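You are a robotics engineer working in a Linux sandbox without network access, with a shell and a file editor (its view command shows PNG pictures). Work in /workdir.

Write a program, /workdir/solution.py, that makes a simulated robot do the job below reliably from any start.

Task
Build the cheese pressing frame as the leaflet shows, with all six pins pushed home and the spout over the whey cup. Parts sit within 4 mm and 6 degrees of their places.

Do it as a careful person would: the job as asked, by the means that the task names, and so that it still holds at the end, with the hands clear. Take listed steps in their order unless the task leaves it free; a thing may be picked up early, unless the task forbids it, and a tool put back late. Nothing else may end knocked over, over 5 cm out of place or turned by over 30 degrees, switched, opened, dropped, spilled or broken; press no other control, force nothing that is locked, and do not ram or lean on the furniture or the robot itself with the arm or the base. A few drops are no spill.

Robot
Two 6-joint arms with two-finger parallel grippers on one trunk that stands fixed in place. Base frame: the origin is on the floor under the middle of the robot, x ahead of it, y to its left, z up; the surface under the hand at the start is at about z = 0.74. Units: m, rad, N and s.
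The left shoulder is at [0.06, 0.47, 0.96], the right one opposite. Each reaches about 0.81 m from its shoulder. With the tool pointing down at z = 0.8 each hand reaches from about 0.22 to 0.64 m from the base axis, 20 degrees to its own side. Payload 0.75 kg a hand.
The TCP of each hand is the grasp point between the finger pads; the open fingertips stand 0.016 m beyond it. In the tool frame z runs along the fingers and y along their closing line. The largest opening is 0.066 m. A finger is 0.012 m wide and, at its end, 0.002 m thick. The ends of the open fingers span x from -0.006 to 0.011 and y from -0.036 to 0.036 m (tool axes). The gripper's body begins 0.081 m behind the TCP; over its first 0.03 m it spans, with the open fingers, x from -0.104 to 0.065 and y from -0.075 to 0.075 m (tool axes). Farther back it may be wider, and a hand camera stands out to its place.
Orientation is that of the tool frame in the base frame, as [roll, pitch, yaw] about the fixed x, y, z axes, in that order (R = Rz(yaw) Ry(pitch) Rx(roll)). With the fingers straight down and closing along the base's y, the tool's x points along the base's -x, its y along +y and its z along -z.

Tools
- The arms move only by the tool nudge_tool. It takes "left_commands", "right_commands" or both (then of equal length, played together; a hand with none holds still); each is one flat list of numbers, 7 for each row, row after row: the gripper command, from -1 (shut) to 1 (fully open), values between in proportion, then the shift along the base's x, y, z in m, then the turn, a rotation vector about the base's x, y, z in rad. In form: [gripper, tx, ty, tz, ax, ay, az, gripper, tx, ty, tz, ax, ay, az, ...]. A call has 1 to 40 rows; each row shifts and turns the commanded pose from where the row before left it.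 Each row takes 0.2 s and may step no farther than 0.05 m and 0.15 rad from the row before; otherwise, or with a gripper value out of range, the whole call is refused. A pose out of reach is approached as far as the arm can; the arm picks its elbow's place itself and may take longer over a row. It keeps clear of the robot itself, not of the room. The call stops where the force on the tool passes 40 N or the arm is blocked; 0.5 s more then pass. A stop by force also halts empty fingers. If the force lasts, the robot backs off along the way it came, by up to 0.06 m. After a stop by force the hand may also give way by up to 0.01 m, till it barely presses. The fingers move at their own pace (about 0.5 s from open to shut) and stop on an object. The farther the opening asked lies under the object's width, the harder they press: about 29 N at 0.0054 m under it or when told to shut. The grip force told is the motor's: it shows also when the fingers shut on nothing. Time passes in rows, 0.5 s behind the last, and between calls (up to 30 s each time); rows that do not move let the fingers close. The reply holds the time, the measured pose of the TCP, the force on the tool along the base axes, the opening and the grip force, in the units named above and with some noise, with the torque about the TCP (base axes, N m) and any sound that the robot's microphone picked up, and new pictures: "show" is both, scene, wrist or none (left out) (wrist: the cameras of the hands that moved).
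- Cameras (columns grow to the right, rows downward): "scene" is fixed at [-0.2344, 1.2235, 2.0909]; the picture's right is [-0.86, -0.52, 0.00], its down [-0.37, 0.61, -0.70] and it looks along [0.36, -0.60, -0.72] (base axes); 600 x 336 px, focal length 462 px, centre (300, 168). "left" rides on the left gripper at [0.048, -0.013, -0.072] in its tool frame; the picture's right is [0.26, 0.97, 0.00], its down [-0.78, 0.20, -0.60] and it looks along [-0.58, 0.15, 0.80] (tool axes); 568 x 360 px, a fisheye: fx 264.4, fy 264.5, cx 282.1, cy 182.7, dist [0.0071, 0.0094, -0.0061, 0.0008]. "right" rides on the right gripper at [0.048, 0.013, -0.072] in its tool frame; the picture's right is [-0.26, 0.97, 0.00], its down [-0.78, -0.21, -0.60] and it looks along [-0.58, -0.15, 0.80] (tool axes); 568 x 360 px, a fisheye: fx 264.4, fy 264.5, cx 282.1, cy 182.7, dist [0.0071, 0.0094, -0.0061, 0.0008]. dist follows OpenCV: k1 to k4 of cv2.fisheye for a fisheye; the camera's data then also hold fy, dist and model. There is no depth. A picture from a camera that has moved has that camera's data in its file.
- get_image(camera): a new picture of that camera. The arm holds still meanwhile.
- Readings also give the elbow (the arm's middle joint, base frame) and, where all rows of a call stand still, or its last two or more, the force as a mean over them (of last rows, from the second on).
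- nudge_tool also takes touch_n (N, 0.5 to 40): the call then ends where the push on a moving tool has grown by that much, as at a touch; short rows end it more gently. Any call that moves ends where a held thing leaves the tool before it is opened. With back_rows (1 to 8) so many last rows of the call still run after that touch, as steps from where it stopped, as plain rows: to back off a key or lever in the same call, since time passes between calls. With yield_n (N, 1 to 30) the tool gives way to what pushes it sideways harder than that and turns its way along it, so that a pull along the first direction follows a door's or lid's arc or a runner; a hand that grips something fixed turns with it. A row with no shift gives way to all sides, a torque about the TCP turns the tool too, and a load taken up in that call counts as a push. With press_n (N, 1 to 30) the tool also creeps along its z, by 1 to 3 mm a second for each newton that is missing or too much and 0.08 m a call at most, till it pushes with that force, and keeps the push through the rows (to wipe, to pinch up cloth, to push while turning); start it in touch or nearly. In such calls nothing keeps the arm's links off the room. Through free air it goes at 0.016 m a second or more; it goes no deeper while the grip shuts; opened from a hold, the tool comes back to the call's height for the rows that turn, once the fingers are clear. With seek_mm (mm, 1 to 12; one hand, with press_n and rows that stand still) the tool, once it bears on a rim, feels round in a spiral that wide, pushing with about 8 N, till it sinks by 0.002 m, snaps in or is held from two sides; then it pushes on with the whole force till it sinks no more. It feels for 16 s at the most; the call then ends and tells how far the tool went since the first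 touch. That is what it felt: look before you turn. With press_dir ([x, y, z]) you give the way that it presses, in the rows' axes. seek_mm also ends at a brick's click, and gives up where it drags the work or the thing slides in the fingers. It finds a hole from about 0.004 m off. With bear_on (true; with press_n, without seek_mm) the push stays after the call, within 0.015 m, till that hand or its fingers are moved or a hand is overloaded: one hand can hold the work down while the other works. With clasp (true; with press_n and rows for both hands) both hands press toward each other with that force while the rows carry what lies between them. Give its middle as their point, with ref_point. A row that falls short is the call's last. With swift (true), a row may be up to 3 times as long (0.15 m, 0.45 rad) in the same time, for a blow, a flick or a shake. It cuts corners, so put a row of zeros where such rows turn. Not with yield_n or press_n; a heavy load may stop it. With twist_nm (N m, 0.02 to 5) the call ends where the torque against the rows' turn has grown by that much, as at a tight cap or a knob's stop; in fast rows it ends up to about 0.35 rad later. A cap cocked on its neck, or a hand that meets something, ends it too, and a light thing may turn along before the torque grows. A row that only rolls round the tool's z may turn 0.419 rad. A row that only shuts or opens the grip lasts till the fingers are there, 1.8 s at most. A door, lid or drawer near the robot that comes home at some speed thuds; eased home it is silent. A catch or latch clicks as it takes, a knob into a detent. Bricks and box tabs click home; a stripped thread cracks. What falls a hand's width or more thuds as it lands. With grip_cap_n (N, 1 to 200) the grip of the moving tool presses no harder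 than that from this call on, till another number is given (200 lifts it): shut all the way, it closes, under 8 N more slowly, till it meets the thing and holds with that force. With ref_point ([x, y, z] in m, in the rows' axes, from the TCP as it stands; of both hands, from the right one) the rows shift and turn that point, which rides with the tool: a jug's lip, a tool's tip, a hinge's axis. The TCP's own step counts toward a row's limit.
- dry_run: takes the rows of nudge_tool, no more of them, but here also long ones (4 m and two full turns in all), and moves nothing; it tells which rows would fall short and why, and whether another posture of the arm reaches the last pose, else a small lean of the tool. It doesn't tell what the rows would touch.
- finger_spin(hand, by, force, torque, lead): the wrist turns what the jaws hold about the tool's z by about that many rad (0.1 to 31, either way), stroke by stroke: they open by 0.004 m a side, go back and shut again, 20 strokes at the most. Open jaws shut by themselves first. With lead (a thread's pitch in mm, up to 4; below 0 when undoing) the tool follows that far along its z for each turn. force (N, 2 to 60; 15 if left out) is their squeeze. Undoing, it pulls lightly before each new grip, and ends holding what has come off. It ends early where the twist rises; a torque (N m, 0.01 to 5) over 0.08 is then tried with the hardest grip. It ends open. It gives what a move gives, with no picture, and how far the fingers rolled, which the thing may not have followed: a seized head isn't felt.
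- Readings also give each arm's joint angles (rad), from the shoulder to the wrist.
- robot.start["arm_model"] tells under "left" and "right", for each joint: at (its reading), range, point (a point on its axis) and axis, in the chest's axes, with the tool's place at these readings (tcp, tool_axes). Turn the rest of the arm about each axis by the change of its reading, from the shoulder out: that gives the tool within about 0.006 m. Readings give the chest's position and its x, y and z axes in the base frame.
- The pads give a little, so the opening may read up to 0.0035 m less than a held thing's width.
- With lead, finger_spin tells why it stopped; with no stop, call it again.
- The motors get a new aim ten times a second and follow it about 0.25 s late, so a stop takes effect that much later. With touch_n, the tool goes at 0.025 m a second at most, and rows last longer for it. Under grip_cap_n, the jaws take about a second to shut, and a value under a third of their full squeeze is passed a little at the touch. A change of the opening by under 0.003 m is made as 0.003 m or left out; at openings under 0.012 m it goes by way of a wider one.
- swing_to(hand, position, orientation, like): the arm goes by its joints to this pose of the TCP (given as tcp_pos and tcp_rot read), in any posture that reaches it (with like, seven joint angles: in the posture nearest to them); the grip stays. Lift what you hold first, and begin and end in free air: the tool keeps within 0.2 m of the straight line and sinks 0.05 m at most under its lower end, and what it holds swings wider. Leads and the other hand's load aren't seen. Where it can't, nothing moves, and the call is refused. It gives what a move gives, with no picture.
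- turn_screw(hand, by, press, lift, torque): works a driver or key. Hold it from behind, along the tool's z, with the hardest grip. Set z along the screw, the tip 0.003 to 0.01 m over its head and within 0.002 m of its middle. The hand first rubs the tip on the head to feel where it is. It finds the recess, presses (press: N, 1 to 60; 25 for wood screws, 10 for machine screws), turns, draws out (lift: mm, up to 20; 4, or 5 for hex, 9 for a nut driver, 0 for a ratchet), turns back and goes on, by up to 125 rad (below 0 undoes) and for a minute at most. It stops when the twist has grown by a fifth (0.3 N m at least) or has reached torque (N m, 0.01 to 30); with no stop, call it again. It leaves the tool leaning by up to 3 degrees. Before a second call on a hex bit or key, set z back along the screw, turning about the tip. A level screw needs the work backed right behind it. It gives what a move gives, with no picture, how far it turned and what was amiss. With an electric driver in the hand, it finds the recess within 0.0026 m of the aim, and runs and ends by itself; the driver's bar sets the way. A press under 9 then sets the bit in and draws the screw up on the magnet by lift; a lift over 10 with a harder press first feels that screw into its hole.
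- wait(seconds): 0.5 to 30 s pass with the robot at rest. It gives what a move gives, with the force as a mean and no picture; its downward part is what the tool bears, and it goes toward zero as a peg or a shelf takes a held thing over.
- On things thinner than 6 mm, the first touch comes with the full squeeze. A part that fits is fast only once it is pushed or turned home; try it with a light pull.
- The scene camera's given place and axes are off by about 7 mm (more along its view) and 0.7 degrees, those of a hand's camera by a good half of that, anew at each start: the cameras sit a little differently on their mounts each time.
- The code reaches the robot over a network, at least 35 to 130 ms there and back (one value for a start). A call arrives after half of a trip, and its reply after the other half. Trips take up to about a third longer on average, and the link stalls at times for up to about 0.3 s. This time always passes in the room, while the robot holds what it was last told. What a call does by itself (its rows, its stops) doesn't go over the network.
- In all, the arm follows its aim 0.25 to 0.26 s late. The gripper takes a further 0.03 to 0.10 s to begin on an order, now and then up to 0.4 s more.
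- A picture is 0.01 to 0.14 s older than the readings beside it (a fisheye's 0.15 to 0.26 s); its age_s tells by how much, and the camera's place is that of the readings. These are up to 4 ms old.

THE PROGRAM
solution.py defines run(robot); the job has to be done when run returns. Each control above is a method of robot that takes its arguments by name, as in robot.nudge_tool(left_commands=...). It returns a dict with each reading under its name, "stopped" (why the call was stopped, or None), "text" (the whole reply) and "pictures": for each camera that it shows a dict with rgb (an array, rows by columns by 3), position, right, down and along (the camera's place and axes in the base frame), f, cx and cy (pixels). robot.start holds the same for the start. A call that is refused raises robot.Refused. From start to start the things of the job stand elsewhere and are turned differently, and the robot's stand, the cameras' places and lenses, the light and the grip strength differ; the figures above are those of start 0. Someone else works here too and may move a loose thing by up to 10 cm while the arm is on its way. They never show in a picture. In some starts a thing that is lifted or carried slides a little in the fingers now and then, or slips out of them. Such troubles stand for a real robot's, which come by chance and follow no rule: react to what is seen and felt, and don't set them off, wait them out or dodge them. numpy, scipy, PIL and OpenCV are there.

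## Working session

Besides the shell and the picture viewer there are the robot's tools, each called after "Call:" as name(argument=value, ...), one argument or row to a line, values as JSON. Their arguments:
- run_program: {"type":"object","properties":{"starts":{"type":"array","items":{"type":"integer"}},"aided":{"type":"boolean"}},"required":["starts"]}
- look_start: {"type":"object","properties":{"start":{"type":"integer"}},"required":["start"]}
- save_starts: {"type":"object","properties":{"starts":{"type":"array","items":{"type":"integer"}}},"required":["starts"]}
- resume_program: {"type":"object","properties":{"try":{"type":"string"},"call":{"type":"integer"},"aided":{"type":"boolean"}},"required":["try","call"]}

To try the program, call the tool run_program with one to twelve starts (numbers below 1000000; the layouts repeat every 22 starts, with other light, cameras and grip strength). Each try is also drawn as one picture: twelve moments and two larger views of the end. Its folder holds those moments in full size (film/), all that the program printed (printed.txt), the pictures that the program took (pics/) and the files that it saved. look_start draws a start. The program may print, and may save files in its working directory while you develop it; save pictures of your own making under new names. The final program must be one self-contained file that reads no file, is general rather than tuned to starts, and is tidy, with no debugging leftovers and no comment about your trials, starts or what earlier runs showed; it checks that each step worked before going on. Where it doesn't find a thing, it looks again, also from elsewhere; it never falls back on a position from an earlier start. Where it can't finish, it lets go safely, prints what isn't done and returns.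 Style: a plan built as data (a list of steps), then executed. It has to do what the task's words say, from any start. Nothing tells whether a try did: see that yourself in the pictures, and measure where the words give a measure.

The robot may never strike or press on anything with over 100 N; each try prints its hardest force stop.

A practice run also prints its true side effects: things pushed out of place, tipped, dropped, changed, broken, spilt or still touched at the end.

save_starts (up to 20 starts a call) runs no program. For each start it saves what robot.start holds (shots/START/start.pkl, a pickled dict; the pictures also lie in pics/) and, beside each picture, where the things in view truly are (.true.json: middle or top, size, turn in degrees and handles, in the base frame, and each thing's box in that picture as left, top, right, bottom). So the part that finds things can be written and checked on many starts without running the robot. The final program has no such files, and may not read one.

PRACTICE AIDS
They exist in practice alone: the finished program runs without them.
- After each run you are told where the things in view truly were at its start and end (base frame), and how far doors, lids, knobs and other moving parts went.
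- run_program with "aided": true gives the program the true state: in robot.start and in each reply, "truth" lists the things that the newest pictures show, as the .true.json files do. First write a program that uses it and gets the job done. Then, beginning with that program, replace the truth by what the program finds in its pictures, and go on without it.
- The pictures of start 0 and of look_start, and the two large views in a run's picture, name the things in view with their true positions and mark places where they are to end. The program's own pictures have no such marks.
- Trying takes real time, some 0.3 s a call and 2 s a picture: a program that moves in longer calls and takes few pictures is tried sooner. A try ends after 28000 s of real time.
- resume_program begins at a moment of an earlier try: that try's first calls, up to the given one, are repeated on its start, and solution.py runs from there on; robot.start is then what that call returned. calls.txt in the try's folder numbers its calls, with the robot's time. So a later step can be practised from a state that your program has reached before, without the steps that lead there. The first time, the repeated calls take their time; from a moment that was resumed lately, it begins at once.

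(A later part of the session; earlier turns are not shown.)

```bash
cd /workdir; ls; ls src dev runs; wc -l src/*.py dev/*.py
```

```text
dev
pics
runs
shots
solution.py
src
start0
v
dev:
ana1.py
ba.py
base0.py
base1.py
camu.py
core.py
fing.py
fing0.py
fing1.py
fit1.pkl
fit1.py
fit2.pkl
fit2.py
fit3.pkl
fit3.py
kin0.py
models.py
survey.py
t.py

runs:
002_start1
003_start0
004_start17
005_start17
006_start0
006_start1
007_start3
009_start23
010_start22
010_start24
010_start25
010_start26
010_start27
010_start28
010_start29
010_start30
010_start31
010_start32
011_start33
011_start34
011_start35
011_start36
011_start37
011_start38
011_start39
011_start40
011_start41

src:
a_geom.py
b_shape.py
c_hand.py
d_view.py
e_parts.py
g_arm.py
  106 src/a_geom.py
  128 src/b_shape.py
   20 src/c_hand.py
  185 src/d_view.py
  131 src/e_parts.py
   57 src/g_arm.py
   13 dev/ana1.py
   54 dev/ba.py
   33 dev/base0.py
   69 dev/base1.py
   41 dev/camu.py
   19 dev/core.py
   36 dev/fing.py
   29 dev/fing0.py
   27 dev/fing1.py
   53 dev/fit1.py
   69 dev/fit2.py
   59 dev/fit3.py
   15 dev/kin0.py
   82 dev/models.py
   17 dev/survey.py
    5 dev/t.py
 1248 total
```

```bash
cd /workdir; cat src/a_geom.py src/b_shape.py src/c_hand.py
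```

```text
"""Builds the cheese pressing frame with two arms, guided by the hand cameras.

The parts are known as shapes (edges and solids). Their edges are fitted to the pictures, which tells
where a part lies, where the hand truly is, and how a part sits in the fingers. The job is a list of
steps; for each one a planner picks an arm and a grip, and passes the part over the table to the other
arm where one grip cannot do both the picking and the fitting.
"""
import functools
import itertools
from dataclasses import dataclass, field

import cv2
import numpy as np
from scipy.spatial import ConvexHull, cKDTree

MM = 1e-3
DEG = np.pi / 180
EX, EY, EZ = np.eye(3)
SIDES = ("left", "right")


# ---------------------------------------------------------------- frames

def unit(v):
    v = np.asarray(v, float)
    return v / (np.linalg.norm(v, axis=-1, keepdims=True) + 1e-12)


def turn(vector):
    """Rotation matrix of a rotation vector."""
    return cv2.Rodrigues(np.asarray(vector, float).reshape(3, 1))[0]


def turn_of(matrix):
    """Rotation vector of a rotation matrix."""
    axis = np.array([matrix[2, 1] - matrix[1, 2], matrix[0, 2] - matrix[2, 0], matrix[1, 0] - matrix[0, 1]]) / 2
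    sine, cosine = np.linalg.norm(axis), (np.trace(matrix) - 1) / 2
    if sine < 1e-7:
        return axis if cosine > 0 else cv2.Rodrigues(np.array(matrix))[0].ravel()
    return axis / sine * np.arctan2(sine, cosine)


def turns(axis, angles):
    """Rotation matrices about the x, y or z axis (0, 1, 2), for one angle or many."""
    i, j = (axis + 1) % 3, (axis + 2) % 3
    out = np.zeros(np.shape(angles) + (3, 3))
    out[..., axis, axis] = 1
    out[..., i, i] = out[..., j, j] = np.cos(angles)
    out[..., j, i], out[..., i, j] = np.sin(angles), -np.sin(angles)
    return out


rx, ry, rz = (functools.partial(turns, axis) for axis in range(3))


def frame(position=(0, 0, 0), rotation=np.eye(3)):
    pose = np.eye(4)
    pose[:3, :3], pose[:3, 3] = rotation, position
    return pose


def inverse(pose):
    return frame(-pose[:3, :3].T @ pose[:3, 3], pose[:3, :3].T)


def carry(pose, points):
    return np.asarray(points) @ pose[:3, :3].T + pose[:3, 3]


def shifted(pose, by):
    return frame(pose[:3, 3] + by, pose[:3, :3])


def nudged(pose, step):
    """The pose shifted by step[:3] and turned by step[3:] about its own origin, in the outer axes."""
    return frame(pose[:3, 3] + step[:3], turn(step[3:]) @ pose[:3, :3])


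def step_to(start, goal):
    """The step that nudged() needs to get from one pose to another."""
    return np.concatenate([goal[:3, 3] - start[:3, 3], turn_of(goal[:3, :3] @ start[:3, :3].T)])


def spread(shift, angle, axes=np.eye(3)):
    """Covariance of a step, from standard deviations along and about the given axes (columns)."""
    cov = np.zeros((6, 6))
    cov[:3, :3] = axes @ np.diag(np.broadcast_to(shift, 3) ** 2) @ axes.T
    cov[3:, 3:] = axes @ np.diag(np.broadcast_to(angle, 3) ** 2) @ axes.T
    return cov


def across(axis):
    """Two unit vectors at right angles to an axis and to each other."""
    first = unit(np.cross(axis, EX if abs(axis[0]) < 0.9 else EY))
    return first, np.cross(axis, first)


def heading(vector):
    return np.arctan2(vector[1], vector[0])


def wrap(angle):
    return (angle + np.pi) % (2 * np.pi) - np.pi


DOWN = np.diag([-1.0, 1.0, -1.0])


# ---------------------------------------------------------------- shapes

class Shape:
    """The edges and solids of a rigid thing in its own frame. It is described in mm and kept in m."""

    def __init__(self, spacing=2.0):
        self.spacing = spacing
        self.points, self.tangents = np.zeros((0, 3)), np.zeros((0, 3))
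        self.boxes, self.tubes, self.hulls, self.rounds = [], [], [], []

    def _add(self, points, tangents):
        self.points = np.vstack([self.points, points * MM])
        self.tangents = np.vstack([self.tangents, np.broadcast_to(tangents, points.shape)])

    def _stations(self, length):
        count = max(1, round(length / self.spacing))
        return ((np.arange(count) + 0.5) / count)[:, None]

    def line(self, a, b):
        a, b = np.array(a, float), np.array(b, float)
        self._add(a + (b - a) * self._stations(np.linalg.norm(b - a)), unit(b - a))

    def square(self, half_x, half_y, z, x=0.0, y=0.0):
        corners = [(x + i * half_x, y + j * half_y, z) for i, j in ((1, 1), (-1, 1), (-1, -1), (1, -1))]
        for k in range(4):
            self.line(corners[k - 1], corners[k])
        return corners

    def prism(self, low, high):
        """The edges of an upright prism or frustum between two squares, given as for square()."""
        for a, b in zip(self.square(*low), self.square(*high)):
            self.line(a, b)

    def circle(self, centre, axis, radius):
        u, v = across(np.array(axis, float))
        angle = 2 * np.pi * self._stations(max(2 * np.pi * radius, 16 * self.spacing))
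        self._add(centre + radius * (np.cos(angle) * u + np.sin(angle) * v), np.cos(angle) * v - np.sin(angle) * u)

    def solid(self, half_x, half_y, z0, z1, x=0.0, y=0.0):
        self.boxes.append((np.array([x, y, (z0 + z1) / 2]) * MM, np.array([half_x, half_y, (z1 - z0) / 2]) * MM))

    def hull(self, corners):
        self.hulls.append(np.unique(ConvexHull(np.array(corners) * MM).equations.round(7), axis=0))

    def box(self, half_x, half_y, z0, z1, x=0.0, y=0.0):
        self.solid(half_x, half_y, z0, z1, x, y)
        self.prism((half_x, half_y, z0, x, y), (half_x, half_y, z1, x, y))

    def outline(self, a, b, radius_a, radius_b):
        """A cylinder or cone, whose two outlines depend on where it is seen from."""
        a, b = np.array(a, float), np.array(b, float)
        along = self._stations(np.linalg.norm(b - a))
        self.rounds.append(((a + (b - a) * along) * MM, unit(b - a), (radius_a + (radius_b - radius_a) * along) * MM))

    def tube(self, a, b, radius, bore=0.0, ends=(True, True), sides=True):
        a, b = np.array(a, float), np.array(b, float)
        axis = unit(b - a)
        self.tubes.append(((a + b) / 2 * MM, axis, np.linalg.norm(b - a) / 2 * MM, radius * MM, bore * MM))
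        if sides:
            self.outline(a, b, radius, radius)
        for end, shown in zip((a, b), ends):
            for r in (radius, bore):
                if shown and r:
                    self.circle(end, axis, r)

    def disc(self, z0, z1, radius, bore=0.0, x=0.0, y=0.0, **options):
        self.tube((x, y, z0), (x, y, z1), radius, bore, **options)

    def edges(self, eye):
        """Points and tangents of all edges and outlines as seen from an eye, hidden ones included."""
        points, tangents = [self.points], [self.tangents]
        for centres, axis, radii in self.rounds:
            offset = eye - centres
            offset -= (offset @ axis)[:, None] * axis
            ratio = np.clip(radii / (np.linalg.norm(offset, axis=1, keepdims=True) + 1e-9), 0, 1)
            towards = unit(offset)
            for sign in (1, -1):
                points.append(centres + radii * (ratio * towards + sign * np.sqrt(1 - ratio ** 2) * np.cross(axis, towards)))
                tangents.append(np.broadcast_to(axis, centres.shape))
        return np.vstack(points), np.vstack(tangents)

    def hides(self, eye, points, margin=-0.25 * MM):
        """Which points this shape, grown by the margin, hides from the eye."""
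        rays = points - eye
        rays = np.where(np.abs(rays) < 1e-9, 1e-9, rays)
        far = 1 - (0.3 * MM + 2 * max(margin, 0)) / np.linalg.norm(rays, axis=1)
        hidden = np.zeros(len(points), bool)
        for centre, half in self.boxes:
            a, b = (centre - half - margin - eye) / rays, (centre + half + margin - eye) / rays
            hidden |= np.maximum(np.minimum(a, b).max(1), 0) < np.minimum(np.maximum(a, b).min(1), far)
        for planes in self.hulls:
            rate = rays @ planes[:, :3].T + 1e-12
            at = (margin - planes[:, 3] - planes[:, :3] @ eye) / rate
            hidden |= np.where(rate < 0, at, 0).max(1).clip(0) < np.minimum(np.where(rate > 0, at, 1).min(1), far)
        for centre, axis, half, radius, bore in self.tubes:
            height, rise = (eye - centre) @ axis, rays @ axis + 1e-12
            offset, flat = eye - centre - height * axis, rays - rise[:, None] * axis
            length = (flat ** 2).sum(1) + 1e-18
            nearest = -(flat @ offset) / length
            miss = offset @ offset - nearest ** 2 * length
            a, b = (-half - margin - height) / rise, (half + margin - height) / rise
            reach = np.sqrt(np.maximum((radius + margin) ** 2 - miss, 0) / length)
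            enter = np.maximum(np.maximum(np.minimum(a, b), nearest - reach), 0)
            leave = np.minimum(np.minimum(np.maximum(a, b), nearest + reach), far)
            hit = enter < leave
            if bore:
                reach = np.sqrt(np.maximum((bore - margin) ** 2 - miss, 0) / length)
                hit &= (enter < nearest - reach) | (leave > nearest + reach)
            hidden |= hit
        return hidden

    def distance(self, points):
        """Signed distance from each point to the solids."""
        best = np.full(len(points), np.inf)
        for centre, half in self.boxes:
            out = np.abs(points - centre) - half
            best = np.minimum(best, np.linalg.norm(np.maximum(out, 0), axis=1) + np.minimum(out.max(1), 0))
        for planes in self.hulls:
            best = np.minimum(best, (points @ planes[:, :3].T + planes[:, 3]).max(1))
        for centre, axis, half, radius, bore in self.tubes:
            offset = points - centre
            height = offset @ axis
            r = np.sqrt(np.maximum((offset ** 2).sum(1) - height ** 2, 0))
            side, end = np.maximum(r - radius, bore - r) if bore else r - radius, np.abs(height) - half
            best = np.minimum(best, np.hypot(np.maximum(side, 0), np.maximum(end, 0)) + np.minimum(np.maximum(side, end), 0))
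        return best


# ---------------------------------------------------------------- the hand

def finger_shape(sign):
    """One finger in tool axes, with the inner face of its tip at y = 0."""
    shape = Shape(1.5)
    shape.line((-1.6, 0, 16), (-18.3, sign * 4.55, -31))
    shape.line((-1.6, 0, 16), (8.1, 0, 16))
    shape.line((8.1, sign * 2.5, 16), (17.8, sign * 22.3, -31))
    tip = [(x, sign * y, 16) for x in (-1.6, 8.1) for y in (0, 2.5)]
    neck = [(x, sign * y, -42) for x in (-22.2, 20.3) for y in (5.6, 26.9)]
    back = [(x, sign * y, z) for x, z in ((-29, -50), (-29, -58), (-21, -81), (21, -81)) for y in (6, 28)]
    shape.hull(tip + neck)
    shape.hull(neck + back)
    shape.tube((16, sign * 5.8, -52.5), (16, sign * 29, -52.5), 12.5, ends=(False, False), sides=False)
    return shape


FINGERS = {sign: finger_shape(sign) for sign in (1, -1)}
```

```bash
cd /workdir; cat src/d_view.py src/e_parts.py src/g_arm.py
```

```text
# ---------------------------------------------------------------- pictures

class View:
    """A picture with its lens, the supposed pose of its camera, and the edges found in it."""

    BINS = 8

    def __init__(self, picture):
        self.rgb = np.asarray(picture["rgb"])[..., :3].astype(np.float32)
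        self.height, self.width = self.rgb.shape[:2]
        self.focal = np.array([picture["f"], picture.get("fy", picture["f"])], float)
        self.centre = np.array([picture["cx"], picture["cy"]], float)
        self.dist = np.array(picture["dist"], float) if picture.get("model") == "fisheye" else None
        u, _, v = np.linalg.svd(np.array([picture["right"], picture["down"], picture["along"]], float).T)
        self.pose = frame(picture["position"], u @ v)
        self.smooth = cv2.GaussianBlur(self.rgb, (0, 0), 0.6)
        self.free = np.zeros((self.height, self.width), np.uint8)
        self.free[2:-2, 2:-2] = 1
        if self.dist is not None:
            rows, columns = np.indices(self.free.shape)
            self.free[np.hypot(columns - self.centre[0], rows - self.centre[1]) > 0.48 * self.width] = 0
        self._chamfer = None

    def pixels(self, points):
        """Pixel positions of points given in the camera's frame."""
        points = np.asarray(points, float)
        if self.dist is None:
            return points[..., :2] / np.maximum(points[..., 2:], 1e-6) * self.focal + self.centre
        r = np.hypot(points[..., 0], points[..., 1]) + 1e-12
        angle = np.arctan2(r, points[..., 2])
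        square, (a, b, c, d) = np.minimum(angle ** 2, 2.0), self.dist
        bent = angle * (1 + square * (a + square * (b + square * (c + square * d))))
        return points[..., :2] * (bent / r)[..., None] * self.focal + self.centre

    def project(self, points):
        return self.pixels(carry(inverse(self.pose), points))

    def rays(self, pixels):
        flat = (np.asarray(pixels, float) - self.centre) / self.focal
        r = np.linalg.norm(flat, axis=-1, keepdims=True) + 1e-12
        angle = np.arctan(r)
        if self.dist is not None:
            angle, (a, b, c, d) = r, self.dist
            for _ in range(6):
                square = angle ** 2
                angle = r / (1 + square * (a + square * (b + square * (c + square * d))))
        return np.concatenate([flat / r * np.sin(angle), np.cos(angle)], -1) @ self.pose[:3, :3].T

    def on_level(self, pixels, z):
        rays = self.rays(pixels)
        return self.pose[:3, 3] + rays * ((z - self.pose[2, 3]) / np.minimum(rays[..., 2:], -1e-3))

    def lookup(self, image, pixels):
        index = np.rint(pixels).astype(int)
        return image[np.clip(index[..., 1], 0, self.height - 1), np.clip(index[..., 0], 0, self.width - 1)]

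    def shows(self, pixels):
        return self.lookup(self.free, pixels) > 0

    def chamfer(self):
        """For each direction of an edge's normal, the distance of every pixel to such an edge."""
        if self._chamfer is None:
            soft = cv2.GaussianBlur(self.rgb, (0, 0), 1.0)
            gx, gy = cv2.Sobel(soft, -1, 1, 0) / 8, cv2.Sobel(soft, -1, 0, 1) / 8
            xx, yy, xy = (gx * gx).sum(2), (gy * gy).sum(2), (gx * gy).sum(2)
            angle = np.arctan2(2 * xy, xx - yy) / 2
            size = 16 * np.sqrt((xx + yy + np.hypot(xx - yy, 2 * xy)) / 2)
            edge = cv2.Canny((size * np.cos(angle)).astype(np.int16), (size * np.sin(angle)).astype(np.int16),
                             16 * 3.0, 16 * 6.0, L2gradient=True) > 0
            maps = []
            for k in range(self.BINS):
                fits = np.abs(wrap(2 * (angle - k * np.pi / self.BINS))) < 2 * 22 * DEG
                maps.append(cv2.distanceTransform(1 - (edge & fits).astype(np.uint8), cv2.DIST_L2, 5))
            self._chamfer = np.array(maps)
        return self._chamfer

    def edge_offsets(self, pixels, normals, reach):
        """Along each normal, the offset of the likeliest edge within about the reach, and its strength."""
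        steps = np.arange(-np.ceil(2 * reach + 2), np.ceil(2 * reach + 2) + 0.25, 0.5)
        tangents = normals[:, ::-1] * [1, -1]
        profile = 0
        for aside in (-1.2, 0, 1.2):
            at = ((pixels + aside * tangents)[:, None] + steps[:, None] * normals[:, None]).astype(np.float32)
            profile = profile + cv2.remap(self.smooth, at[..., 0], at[..., 1], cv2.INTER_CUBIC,
                                          borderMode=cv2.BORDER_REPLICATE) / 3
        slope = np.linalg.norm(profile[:, 2:] - profile[:, :-2], axis=2)
        left, middle, right = slope[:, :-2], slope[:, 1:-1], slope[:, 2:]
        offsets = steps[2:-2] + 0.25 * np.clip((right - left) / (2 * middle - left - right + 1e-6), -1, 1)
        strength = np.where((middle >= left) & (middle > right), middle ** 2 / (middle ** 2 + 7.0 ** 2), 0)
        best = np.argmax(strength * np.sqrt(middle) * np.exp(-0.5 * (offsets / reach) ** 2), axis=1)
        index = np.arange(len(pixels))
        return offsets[index, best], strength[index, best]


@dataclass(eq=False)
class Body:
    """A shape at a pose in the base frame."""
    shape: Shape
    pose: np.ndarray


@dataclass
class Trace:
    """The visible edges of a body in a view."""
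    points: np.ndarray      # in the body's frame
    pixels: np.ndarray
    normals: np.ndarray
    slopes: np.ndarray      # pixel motion for a motion of the point in the base frame
    weights: np.ndarray

    def motion(self, world, origin):
        """Pixel motion for a step (shift and turn about the origin) of the points."""
        return np.concatenate([self.slopes, np.cross((world - origin)[:, None], self.slopes)], axis=2)


def visible(view, body, screens=()):
    """Points, tangents and pixels of the body's edges that nothing hides from the camera."""
    eye = view.pose[:3, 3]
    own_eye = carry(inverse(body.pose), eye)
    points, tangents = body.shape.edges(own_eye)
    pixels = view.project(carry(body.pose, points))
    keep = view.shows(pixels)
    keep[keep] = ~body.shape.hides(own_eye, points[keep])
    for screen in screens:
        if screen is not body and keep.any():
            to_screen = inverse(screen.pose)
            keep[keep] = ~screen.shape.hides(carry(to_screen, eye), carry(to_screen @ body.pose, points[keep]), 0.1 * MM)
    return points[keep], tangents[keep], pixels[keep]


def trace(view, body, screens=()):
    points, tangents, pixels = visible(view, body, screens)
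    world = carry(body.pose, points)
    slopes = np.stack([view.project(world + 1e-5 * axis) - pixels for axis in np.eye(3)], axis=2) / 1e-5
    along = np.einsum("nij,nj->ni", slopes, tangents @ body.pose[:3, :3].T)
    normals = unit(along[:, ::-1] * [1, -1])
    weights = np.minimum(np.linalg.norm(along, axis=1) * body.shape.spacing * MM / 3, 1)
    if len(points) > 1:
        i, j = cKDTree(pixels).query_pairs(4.0, output_type="ndarray").T
        apart = np.abs(((pixels[i] - pixels[j]) * normals[i]).sum(1))
        crowded = (np.abs((normals[i] * normals[j]).sum(1)) > 0.95) & (apart > 0.5) & (apart < 2.5)
        weights[np.union1d(i[crowded], j[crowded])] *= 0.25
    return Trace(points, pixels, normals, slopes, weights)


def search(view, edges, motion, cov, rng, tries=1500):
    """The step, drawn from a prior, that lays traced edges best onto those of the picture, and its score."""
    pick = rng.choice(len(edges.weights), min(220, len(edges.weights)), replace=False)
    pixels, motion, weights = edges.pixels[pick], motion[pick], edges.weights[pick] + 0.05
    bins = np.rint(np.arctan2(*edges.normals[pick].T[::-1]) / np.pi * View.BINS).astype(int) % View.BINS
    chamfer = view.chamfer()
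    metric = np.einsum("nia,nib->ab", motion, motion) / len(pick)
    precision = np.linalg.inv(cov)
    width = max(np.sqrt(np.trace(metric @ cov)) / 3.5, 1.0)
    steps = rng.standard_normal((tries, len(cov))) @ np.linalg.cholesky(cov).T * 1.3
    steps[0] = 0
    while True:
        at = np.rint(pixels + np.einsum("nia,ha->hni", motion, steps, optimize=True)).astype(int)
        columns, rows = np.clip(at[..., 0], 0, view.width - 1), np.clip(at[..., 1], 0, view.height - 1)
        close = np.where(view.free[rows, columns] > 0, np.exp(-0.5 * (chamfer[bins, rows, columns] / width) ** 2), 0.3)
        scores = close @ weights / weights.sum() - 0.004 * ((steps @ precision) * steps).sum(1)
        order = np.argsort(-scores)
        if width < 0.9:
            return steps[order[0]], scores[order[0]]
        best = steps[order[:tries // 40]]
        jitter = np.linalg.cholesky(np.linalg.inv(precision + 3 * metric / width ** 2))
        steps = np.vstack([best, best[rng.integers(len(best), size=tries // 2)]
                           + rng.standard_normal((tries // 2, len(cov))) @ jitter.T])
        width *= 0.72


def measure(view, edges, reach):
    """Offsets of the picture's edges from the traced ones, with weights that shut out stray matches."""
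    offsets, strength = view.edge_offsets(edges.pixels, edges.normals, reach)
    return offsets, edges.weights * strength / (1 + (offsets / (0.6 * reach)) ** 2) ** 2


def agreement(view, edges):
    """The share of the traced edges that the picture shows."""
    if not len(edges.weights):
        return 0.0
    offsets, strength = view.edge_offsets(edges.pixels, edges.normals, 1.0)
    return float((edges.weights * strength * np.exp(-0.5 * (offsets / 1.0) ** 2)).sum() / edges.weights.sum())


# ---------------------------------------------------------------- the parts, each in its frame as assembled

def holes(shape, half, z, radius=3.7, y=0.0):
    for sign in (1, -1):
        shape.circle((sign * half, y, z), EX, radius)


def fork(shape, half, z0, z1, hole):
    for sign in (1, -1):
        shape.box((half - 6.05) / 2, half, z0, z1, x=sign * (half + 6.05) / 2)
    holes(shape, half, hole)


def base_shape():
    shape = Shape(3)
    shape.box(64.3, 119.3, 0, 18.4)
    for y in (85, -85):
        shape.prism((16.5, 16.5, 18.4, 0, y), (16.5, 16.5, 54.8, 0, y))
        shape.square(13.3, 13.3, 54.8, y=y)
        holes(shape, 16.5, 40, y=y)
        for sign in (1, -1):
            shape.solid(1.6, 16.5, 18, 54.8, sign * 14.9, y)
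            shape.solid(16.5, 1.6, 18, 54.8, 0, y + sign * 14.9)
            shape.circle((sign * 50, y / 85 * 105, 19.5), EZ, 7.8)
            shape.disc(18, 24, 5, x=sign * 50, y=y / 85 * 105, ends=(False, False), sides=False)
    shape.disc(18.4, 24, 54.1, 51.3, sides=False)
    shape.box(31.5, 30, 0, 1, x=-95.8)
    shape.disc(1, 6.5, 24.3, 22.4, x=-96.7, sides=False)
    return shape


def post_shape(tall):
    shape = Shape()
    for x, y, _ in shape.square(12.3, 12.3, 0.2):
        shape.line((x, y, 0), (x * 1.05, y * 1.05, 12))
        shape.line((x * 1.05, y * 1.05, 12), (x * 1.05, y * 1.05, 114.8))
    shape.square(12.9, 12.9, 114.8)
    shape.solid(12.3, 12.3, 0, 12)
    shape.solid(12.9, 12.9, 12, 114.8)
    holes(shape, 12.9, 22)
    holes(shape, 10.6, 142.2)
    shape.box(10.6, 10.6, 114.8, 168.5 if tall else 152.3)
    if tall:
        fork(shape, 10.6, 168.5, 194.6, 180.6)
    else:
        shape.square(9.8, 9.8, 154.8)
        shape.solid(9.8, 9.8, 152, 154.8)
    return shape


def bar_shape():
    shape = Shape()
    shape.prism((18.9, 109.6, 0.2), (18.9, 109.6, 17.6))
    start = -109.6
    for y, half in ((-85, 11.5), (0, 10.45), (85, 11.5)):
        shape.prism((half, half, 0.2, 0, y), (half, half, 17.6, 0, y))
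        for sign in (1, -1):
            shape.solid((18.9 - half) / 2, half + 1, 0.2, 17.6, sign * (18.9 + half) / 2, y)
        shape.solid(18.9, (y - half - start) / 2, 0.2, 17.6, y=(y - half + start) / 2)
        start = y + half
    shape.solid(18.9, (109.6 - start) / 2, 0.2, 17.6, y=(109.6 + start) / 2)
    return shape


def plunger_shape():
    shape = Shape()
    shape.box(9.4, 9.4, 0.1, 93)
    fork(shape, 9.7, 93, 118.8, 104)
    return shape


def lever_shape():
    shape = Shape()
    shape.box(5.4, 117.4, 0, 20.6, y=-17.6)
    shape.disc(0, 20.6, 16, 5.4, y=-150.2)
    for y in (0, 85):
        holes(shape, 5.4, 10.8, y=y)
    return shape


def pin_shape():
    shape = Shape(1.5)
    shape.tube((-21.6, 0, 0), (0, 0, 0), 7.9)
    shape.tube((0, 0, 0), (32, 0, 0), 3.0, ends=(False, False))
    shape.outline((32, 0, 0), (40, 0, 0), 3.0, 1.1)
    shape.tube((32, 0, 0), (40, 0, 0), 1.1, ends=(False, True), sides=False)
    return shape


def dish_shape():
    shape = Shape(3)
    shape.disc(0, 19.4, 50, 46.4, ends=(False, True))
    shape.circle((0, 0, 0), EZ, 50)
    shape.disc(0, 4, 47, ends=(False, False), sides=False)
    shape.disc(4, 8.2, 41.2, 39.3, ends=(False, True), sides=False)
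    for y in (7.7, -7.7):
        shape.line((-47, y, 28), (-86, y, 28))
        shape.line((-50, y, 20), (-86, y, 20))
        shape.line((-86, y, 20), (-86, y, 28))
        shape.solid(19.5, 0.8, 20, 28, -66.5, y * 0.9)
    shape.line((-86, -7.7, 21), (-86, 7.7, 21))
    shape.solid(19.5, 7.7, 20, 22, -66.5)
    return shape


def round_shape(spacing, *discs):
    """Stacked discs (bottom, top, radius, bore); a negative bore marks a filling, of which only the top shows."""
    shape = Shape(spacing)
    for z0, z1, radius, bore in discs:
        shape.disc(z0, z1, radius, max(bore, 0), ends=(bore >= 0, True), sides=bore >= 0)
    return shape


def rack_shape():
    shape = Shape(3)
    shape.box(40, 135, 0, 5)
    return shape


SHAPES = {
    "base": base_shape(), "tall post": post_shape(True), "short post": post_shape(False), "guide bar": bar_shape(),
    "plunger": plunger_shape(), "lever": lever_shape(), "pin": pin_shape(), "dish": dish_shape(),
    "cup": round_shape(2, (0, 31.2, 21.7, 18.3), (0, 3, 18.3, -1)),
    "mould": round_shape(3, (0, 59.9, 38.1, 34.3), (0, 41.9, 34.3, -1)),
    "follower": round_shape(2, (0, 7.2, 33.4, 0), (7.2, 30, 15.7, 0)),
    "peg": round_shape(1.5, (0, 15.2, 5.1, 0), (15.2, 19, 14.8, 0), (19, 80.5, 5.2, 0)),
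    "large weight": round_shape(2, (0, 16, 27, 6.2)), "middling weight": round_shape(2, (0, 16, 22, 6.2)),
    "small weight": round_shape(2, (0, 16, 17, 6.2)),
}


# ---------------------------------------------------------------- the arms

class Chain:
    """Kinematics of one arm."""

    LOW = np.array([-3.054, -1.815, 0.035, -3.054, -1.83, -3.054])
    HIGH = np.array([3.054, 1.22, 3.1, 3.054, 2.199, 3.054])
    UPPER, FORE, HAND = np.array([0.0595, 0, 0.3]), 0.3, 0.1998

    def __init__(self, side):
        self.sign = 1 if side == "right" else -1
        self.shoulder = np.array([0.06, -0.47 * self.sign, 0.96])

    def links(self, joints):
        """Tool poses, elbows and wrists for rows of joint angles."""
        q = np.atleast_2d(joints)
        upper = turns(2, self.sign * q[:, 0]) @ turns(1, q[:, 1])
        fore = upper @ turns(1, q[:, 2])
        elbow = self.shoulder + upper @ self.UPPER
        wrist = elbow + fore[:, :, 2] * self.FORE
        poses = np.tile(np.eye(4), (len(q), 1, 1))
        poses[:, :3, :3] = fore @ turns(2, self.sign * q[:, 3]) @ turns(1, q[:, 4]) @ turns(2, self.sign * q[:, 5])
        poses[:, :3, 3] = wrist + poses[:, :3, 2] * self.HAND
        return poses, elbow, wrist

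    def pose(self, joints):
        return self.links(joints)[0][0]

    def jacobian(self, joints):
        poses = self.links(joints + np.vstack([np.zeros(6), 1e-6 * np.eye(6)]))[0]
        return np.array([step_to(poses[0], pose) for pose in poses[1:]]).T / 1e-6

    def solve(self, poses):
        """For each tool pose the joint angles of both wrist postures, and how far the wrist is from the shoulder."""
        poses = np.reshape(poses, (-1, 4, 4))
        wrist = poses[:, :3, 3] - poses[:, :3, 2] * self.HAND - self.shoulder
        span, upper = np.linalg.norm(wrist, axis=1), np.linalg.norm(self.UPPER)
        bend = np.arccos(np.clip((span ** 2 - upper ** 2 - self.FORE ** 2) / (2 * upper * self.FORE), -1, 1))
        crank = np.arctan2(self.UPPER[0], self.UPPER[2])
        swing = np.arctan2(wrist[:, 1], wrist[:, 0])
        lean = (np.arctan2(np.hypot(wrist[:, 0], wrist[:, 1]), wrist[:, 2])
                - np.arctan2(self.FORE * np.sin(bend), upper + self.FORE * np.cos(bend)))
        m = (turns(2, swing) @ turns(1, lean + bend)).transpose(0, 2, 1) @ poses[:, :3, :3]
        joints = [[self.sign * swing, lean - crank, bend + crank,
                   self.sign * np.arctan2(flip * m[:, 1, 2], flip * m[:, 0, 2]), flip * np.arccos(np.clip(m[:, 2, 2], -1, 1)),
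                   self.sign * np.arctan2(flip * m[:, 2, 1], -flip * m[:, 2, 0])] for flip in (1, -1)]
        return np.transpose(joints, (2, 0, 1)), span

    def near(self, pose, joints):
        """The joint angles for a pose that is close to that of the given ones."""
        scale = np.array([1, 1, 1, 0.15, 0.15, 0.15])
        for _ in range(4):
            jacobian, miss = self.jacobian(joints) * scale[:, None], step_to(self.pose(joints), pose) * scale
            joints = joints + np.linalg.solve(jacobian.T @ jacobian + 1e-4 * np.eye(6), jacobian.T @ miss)
        return joints
```

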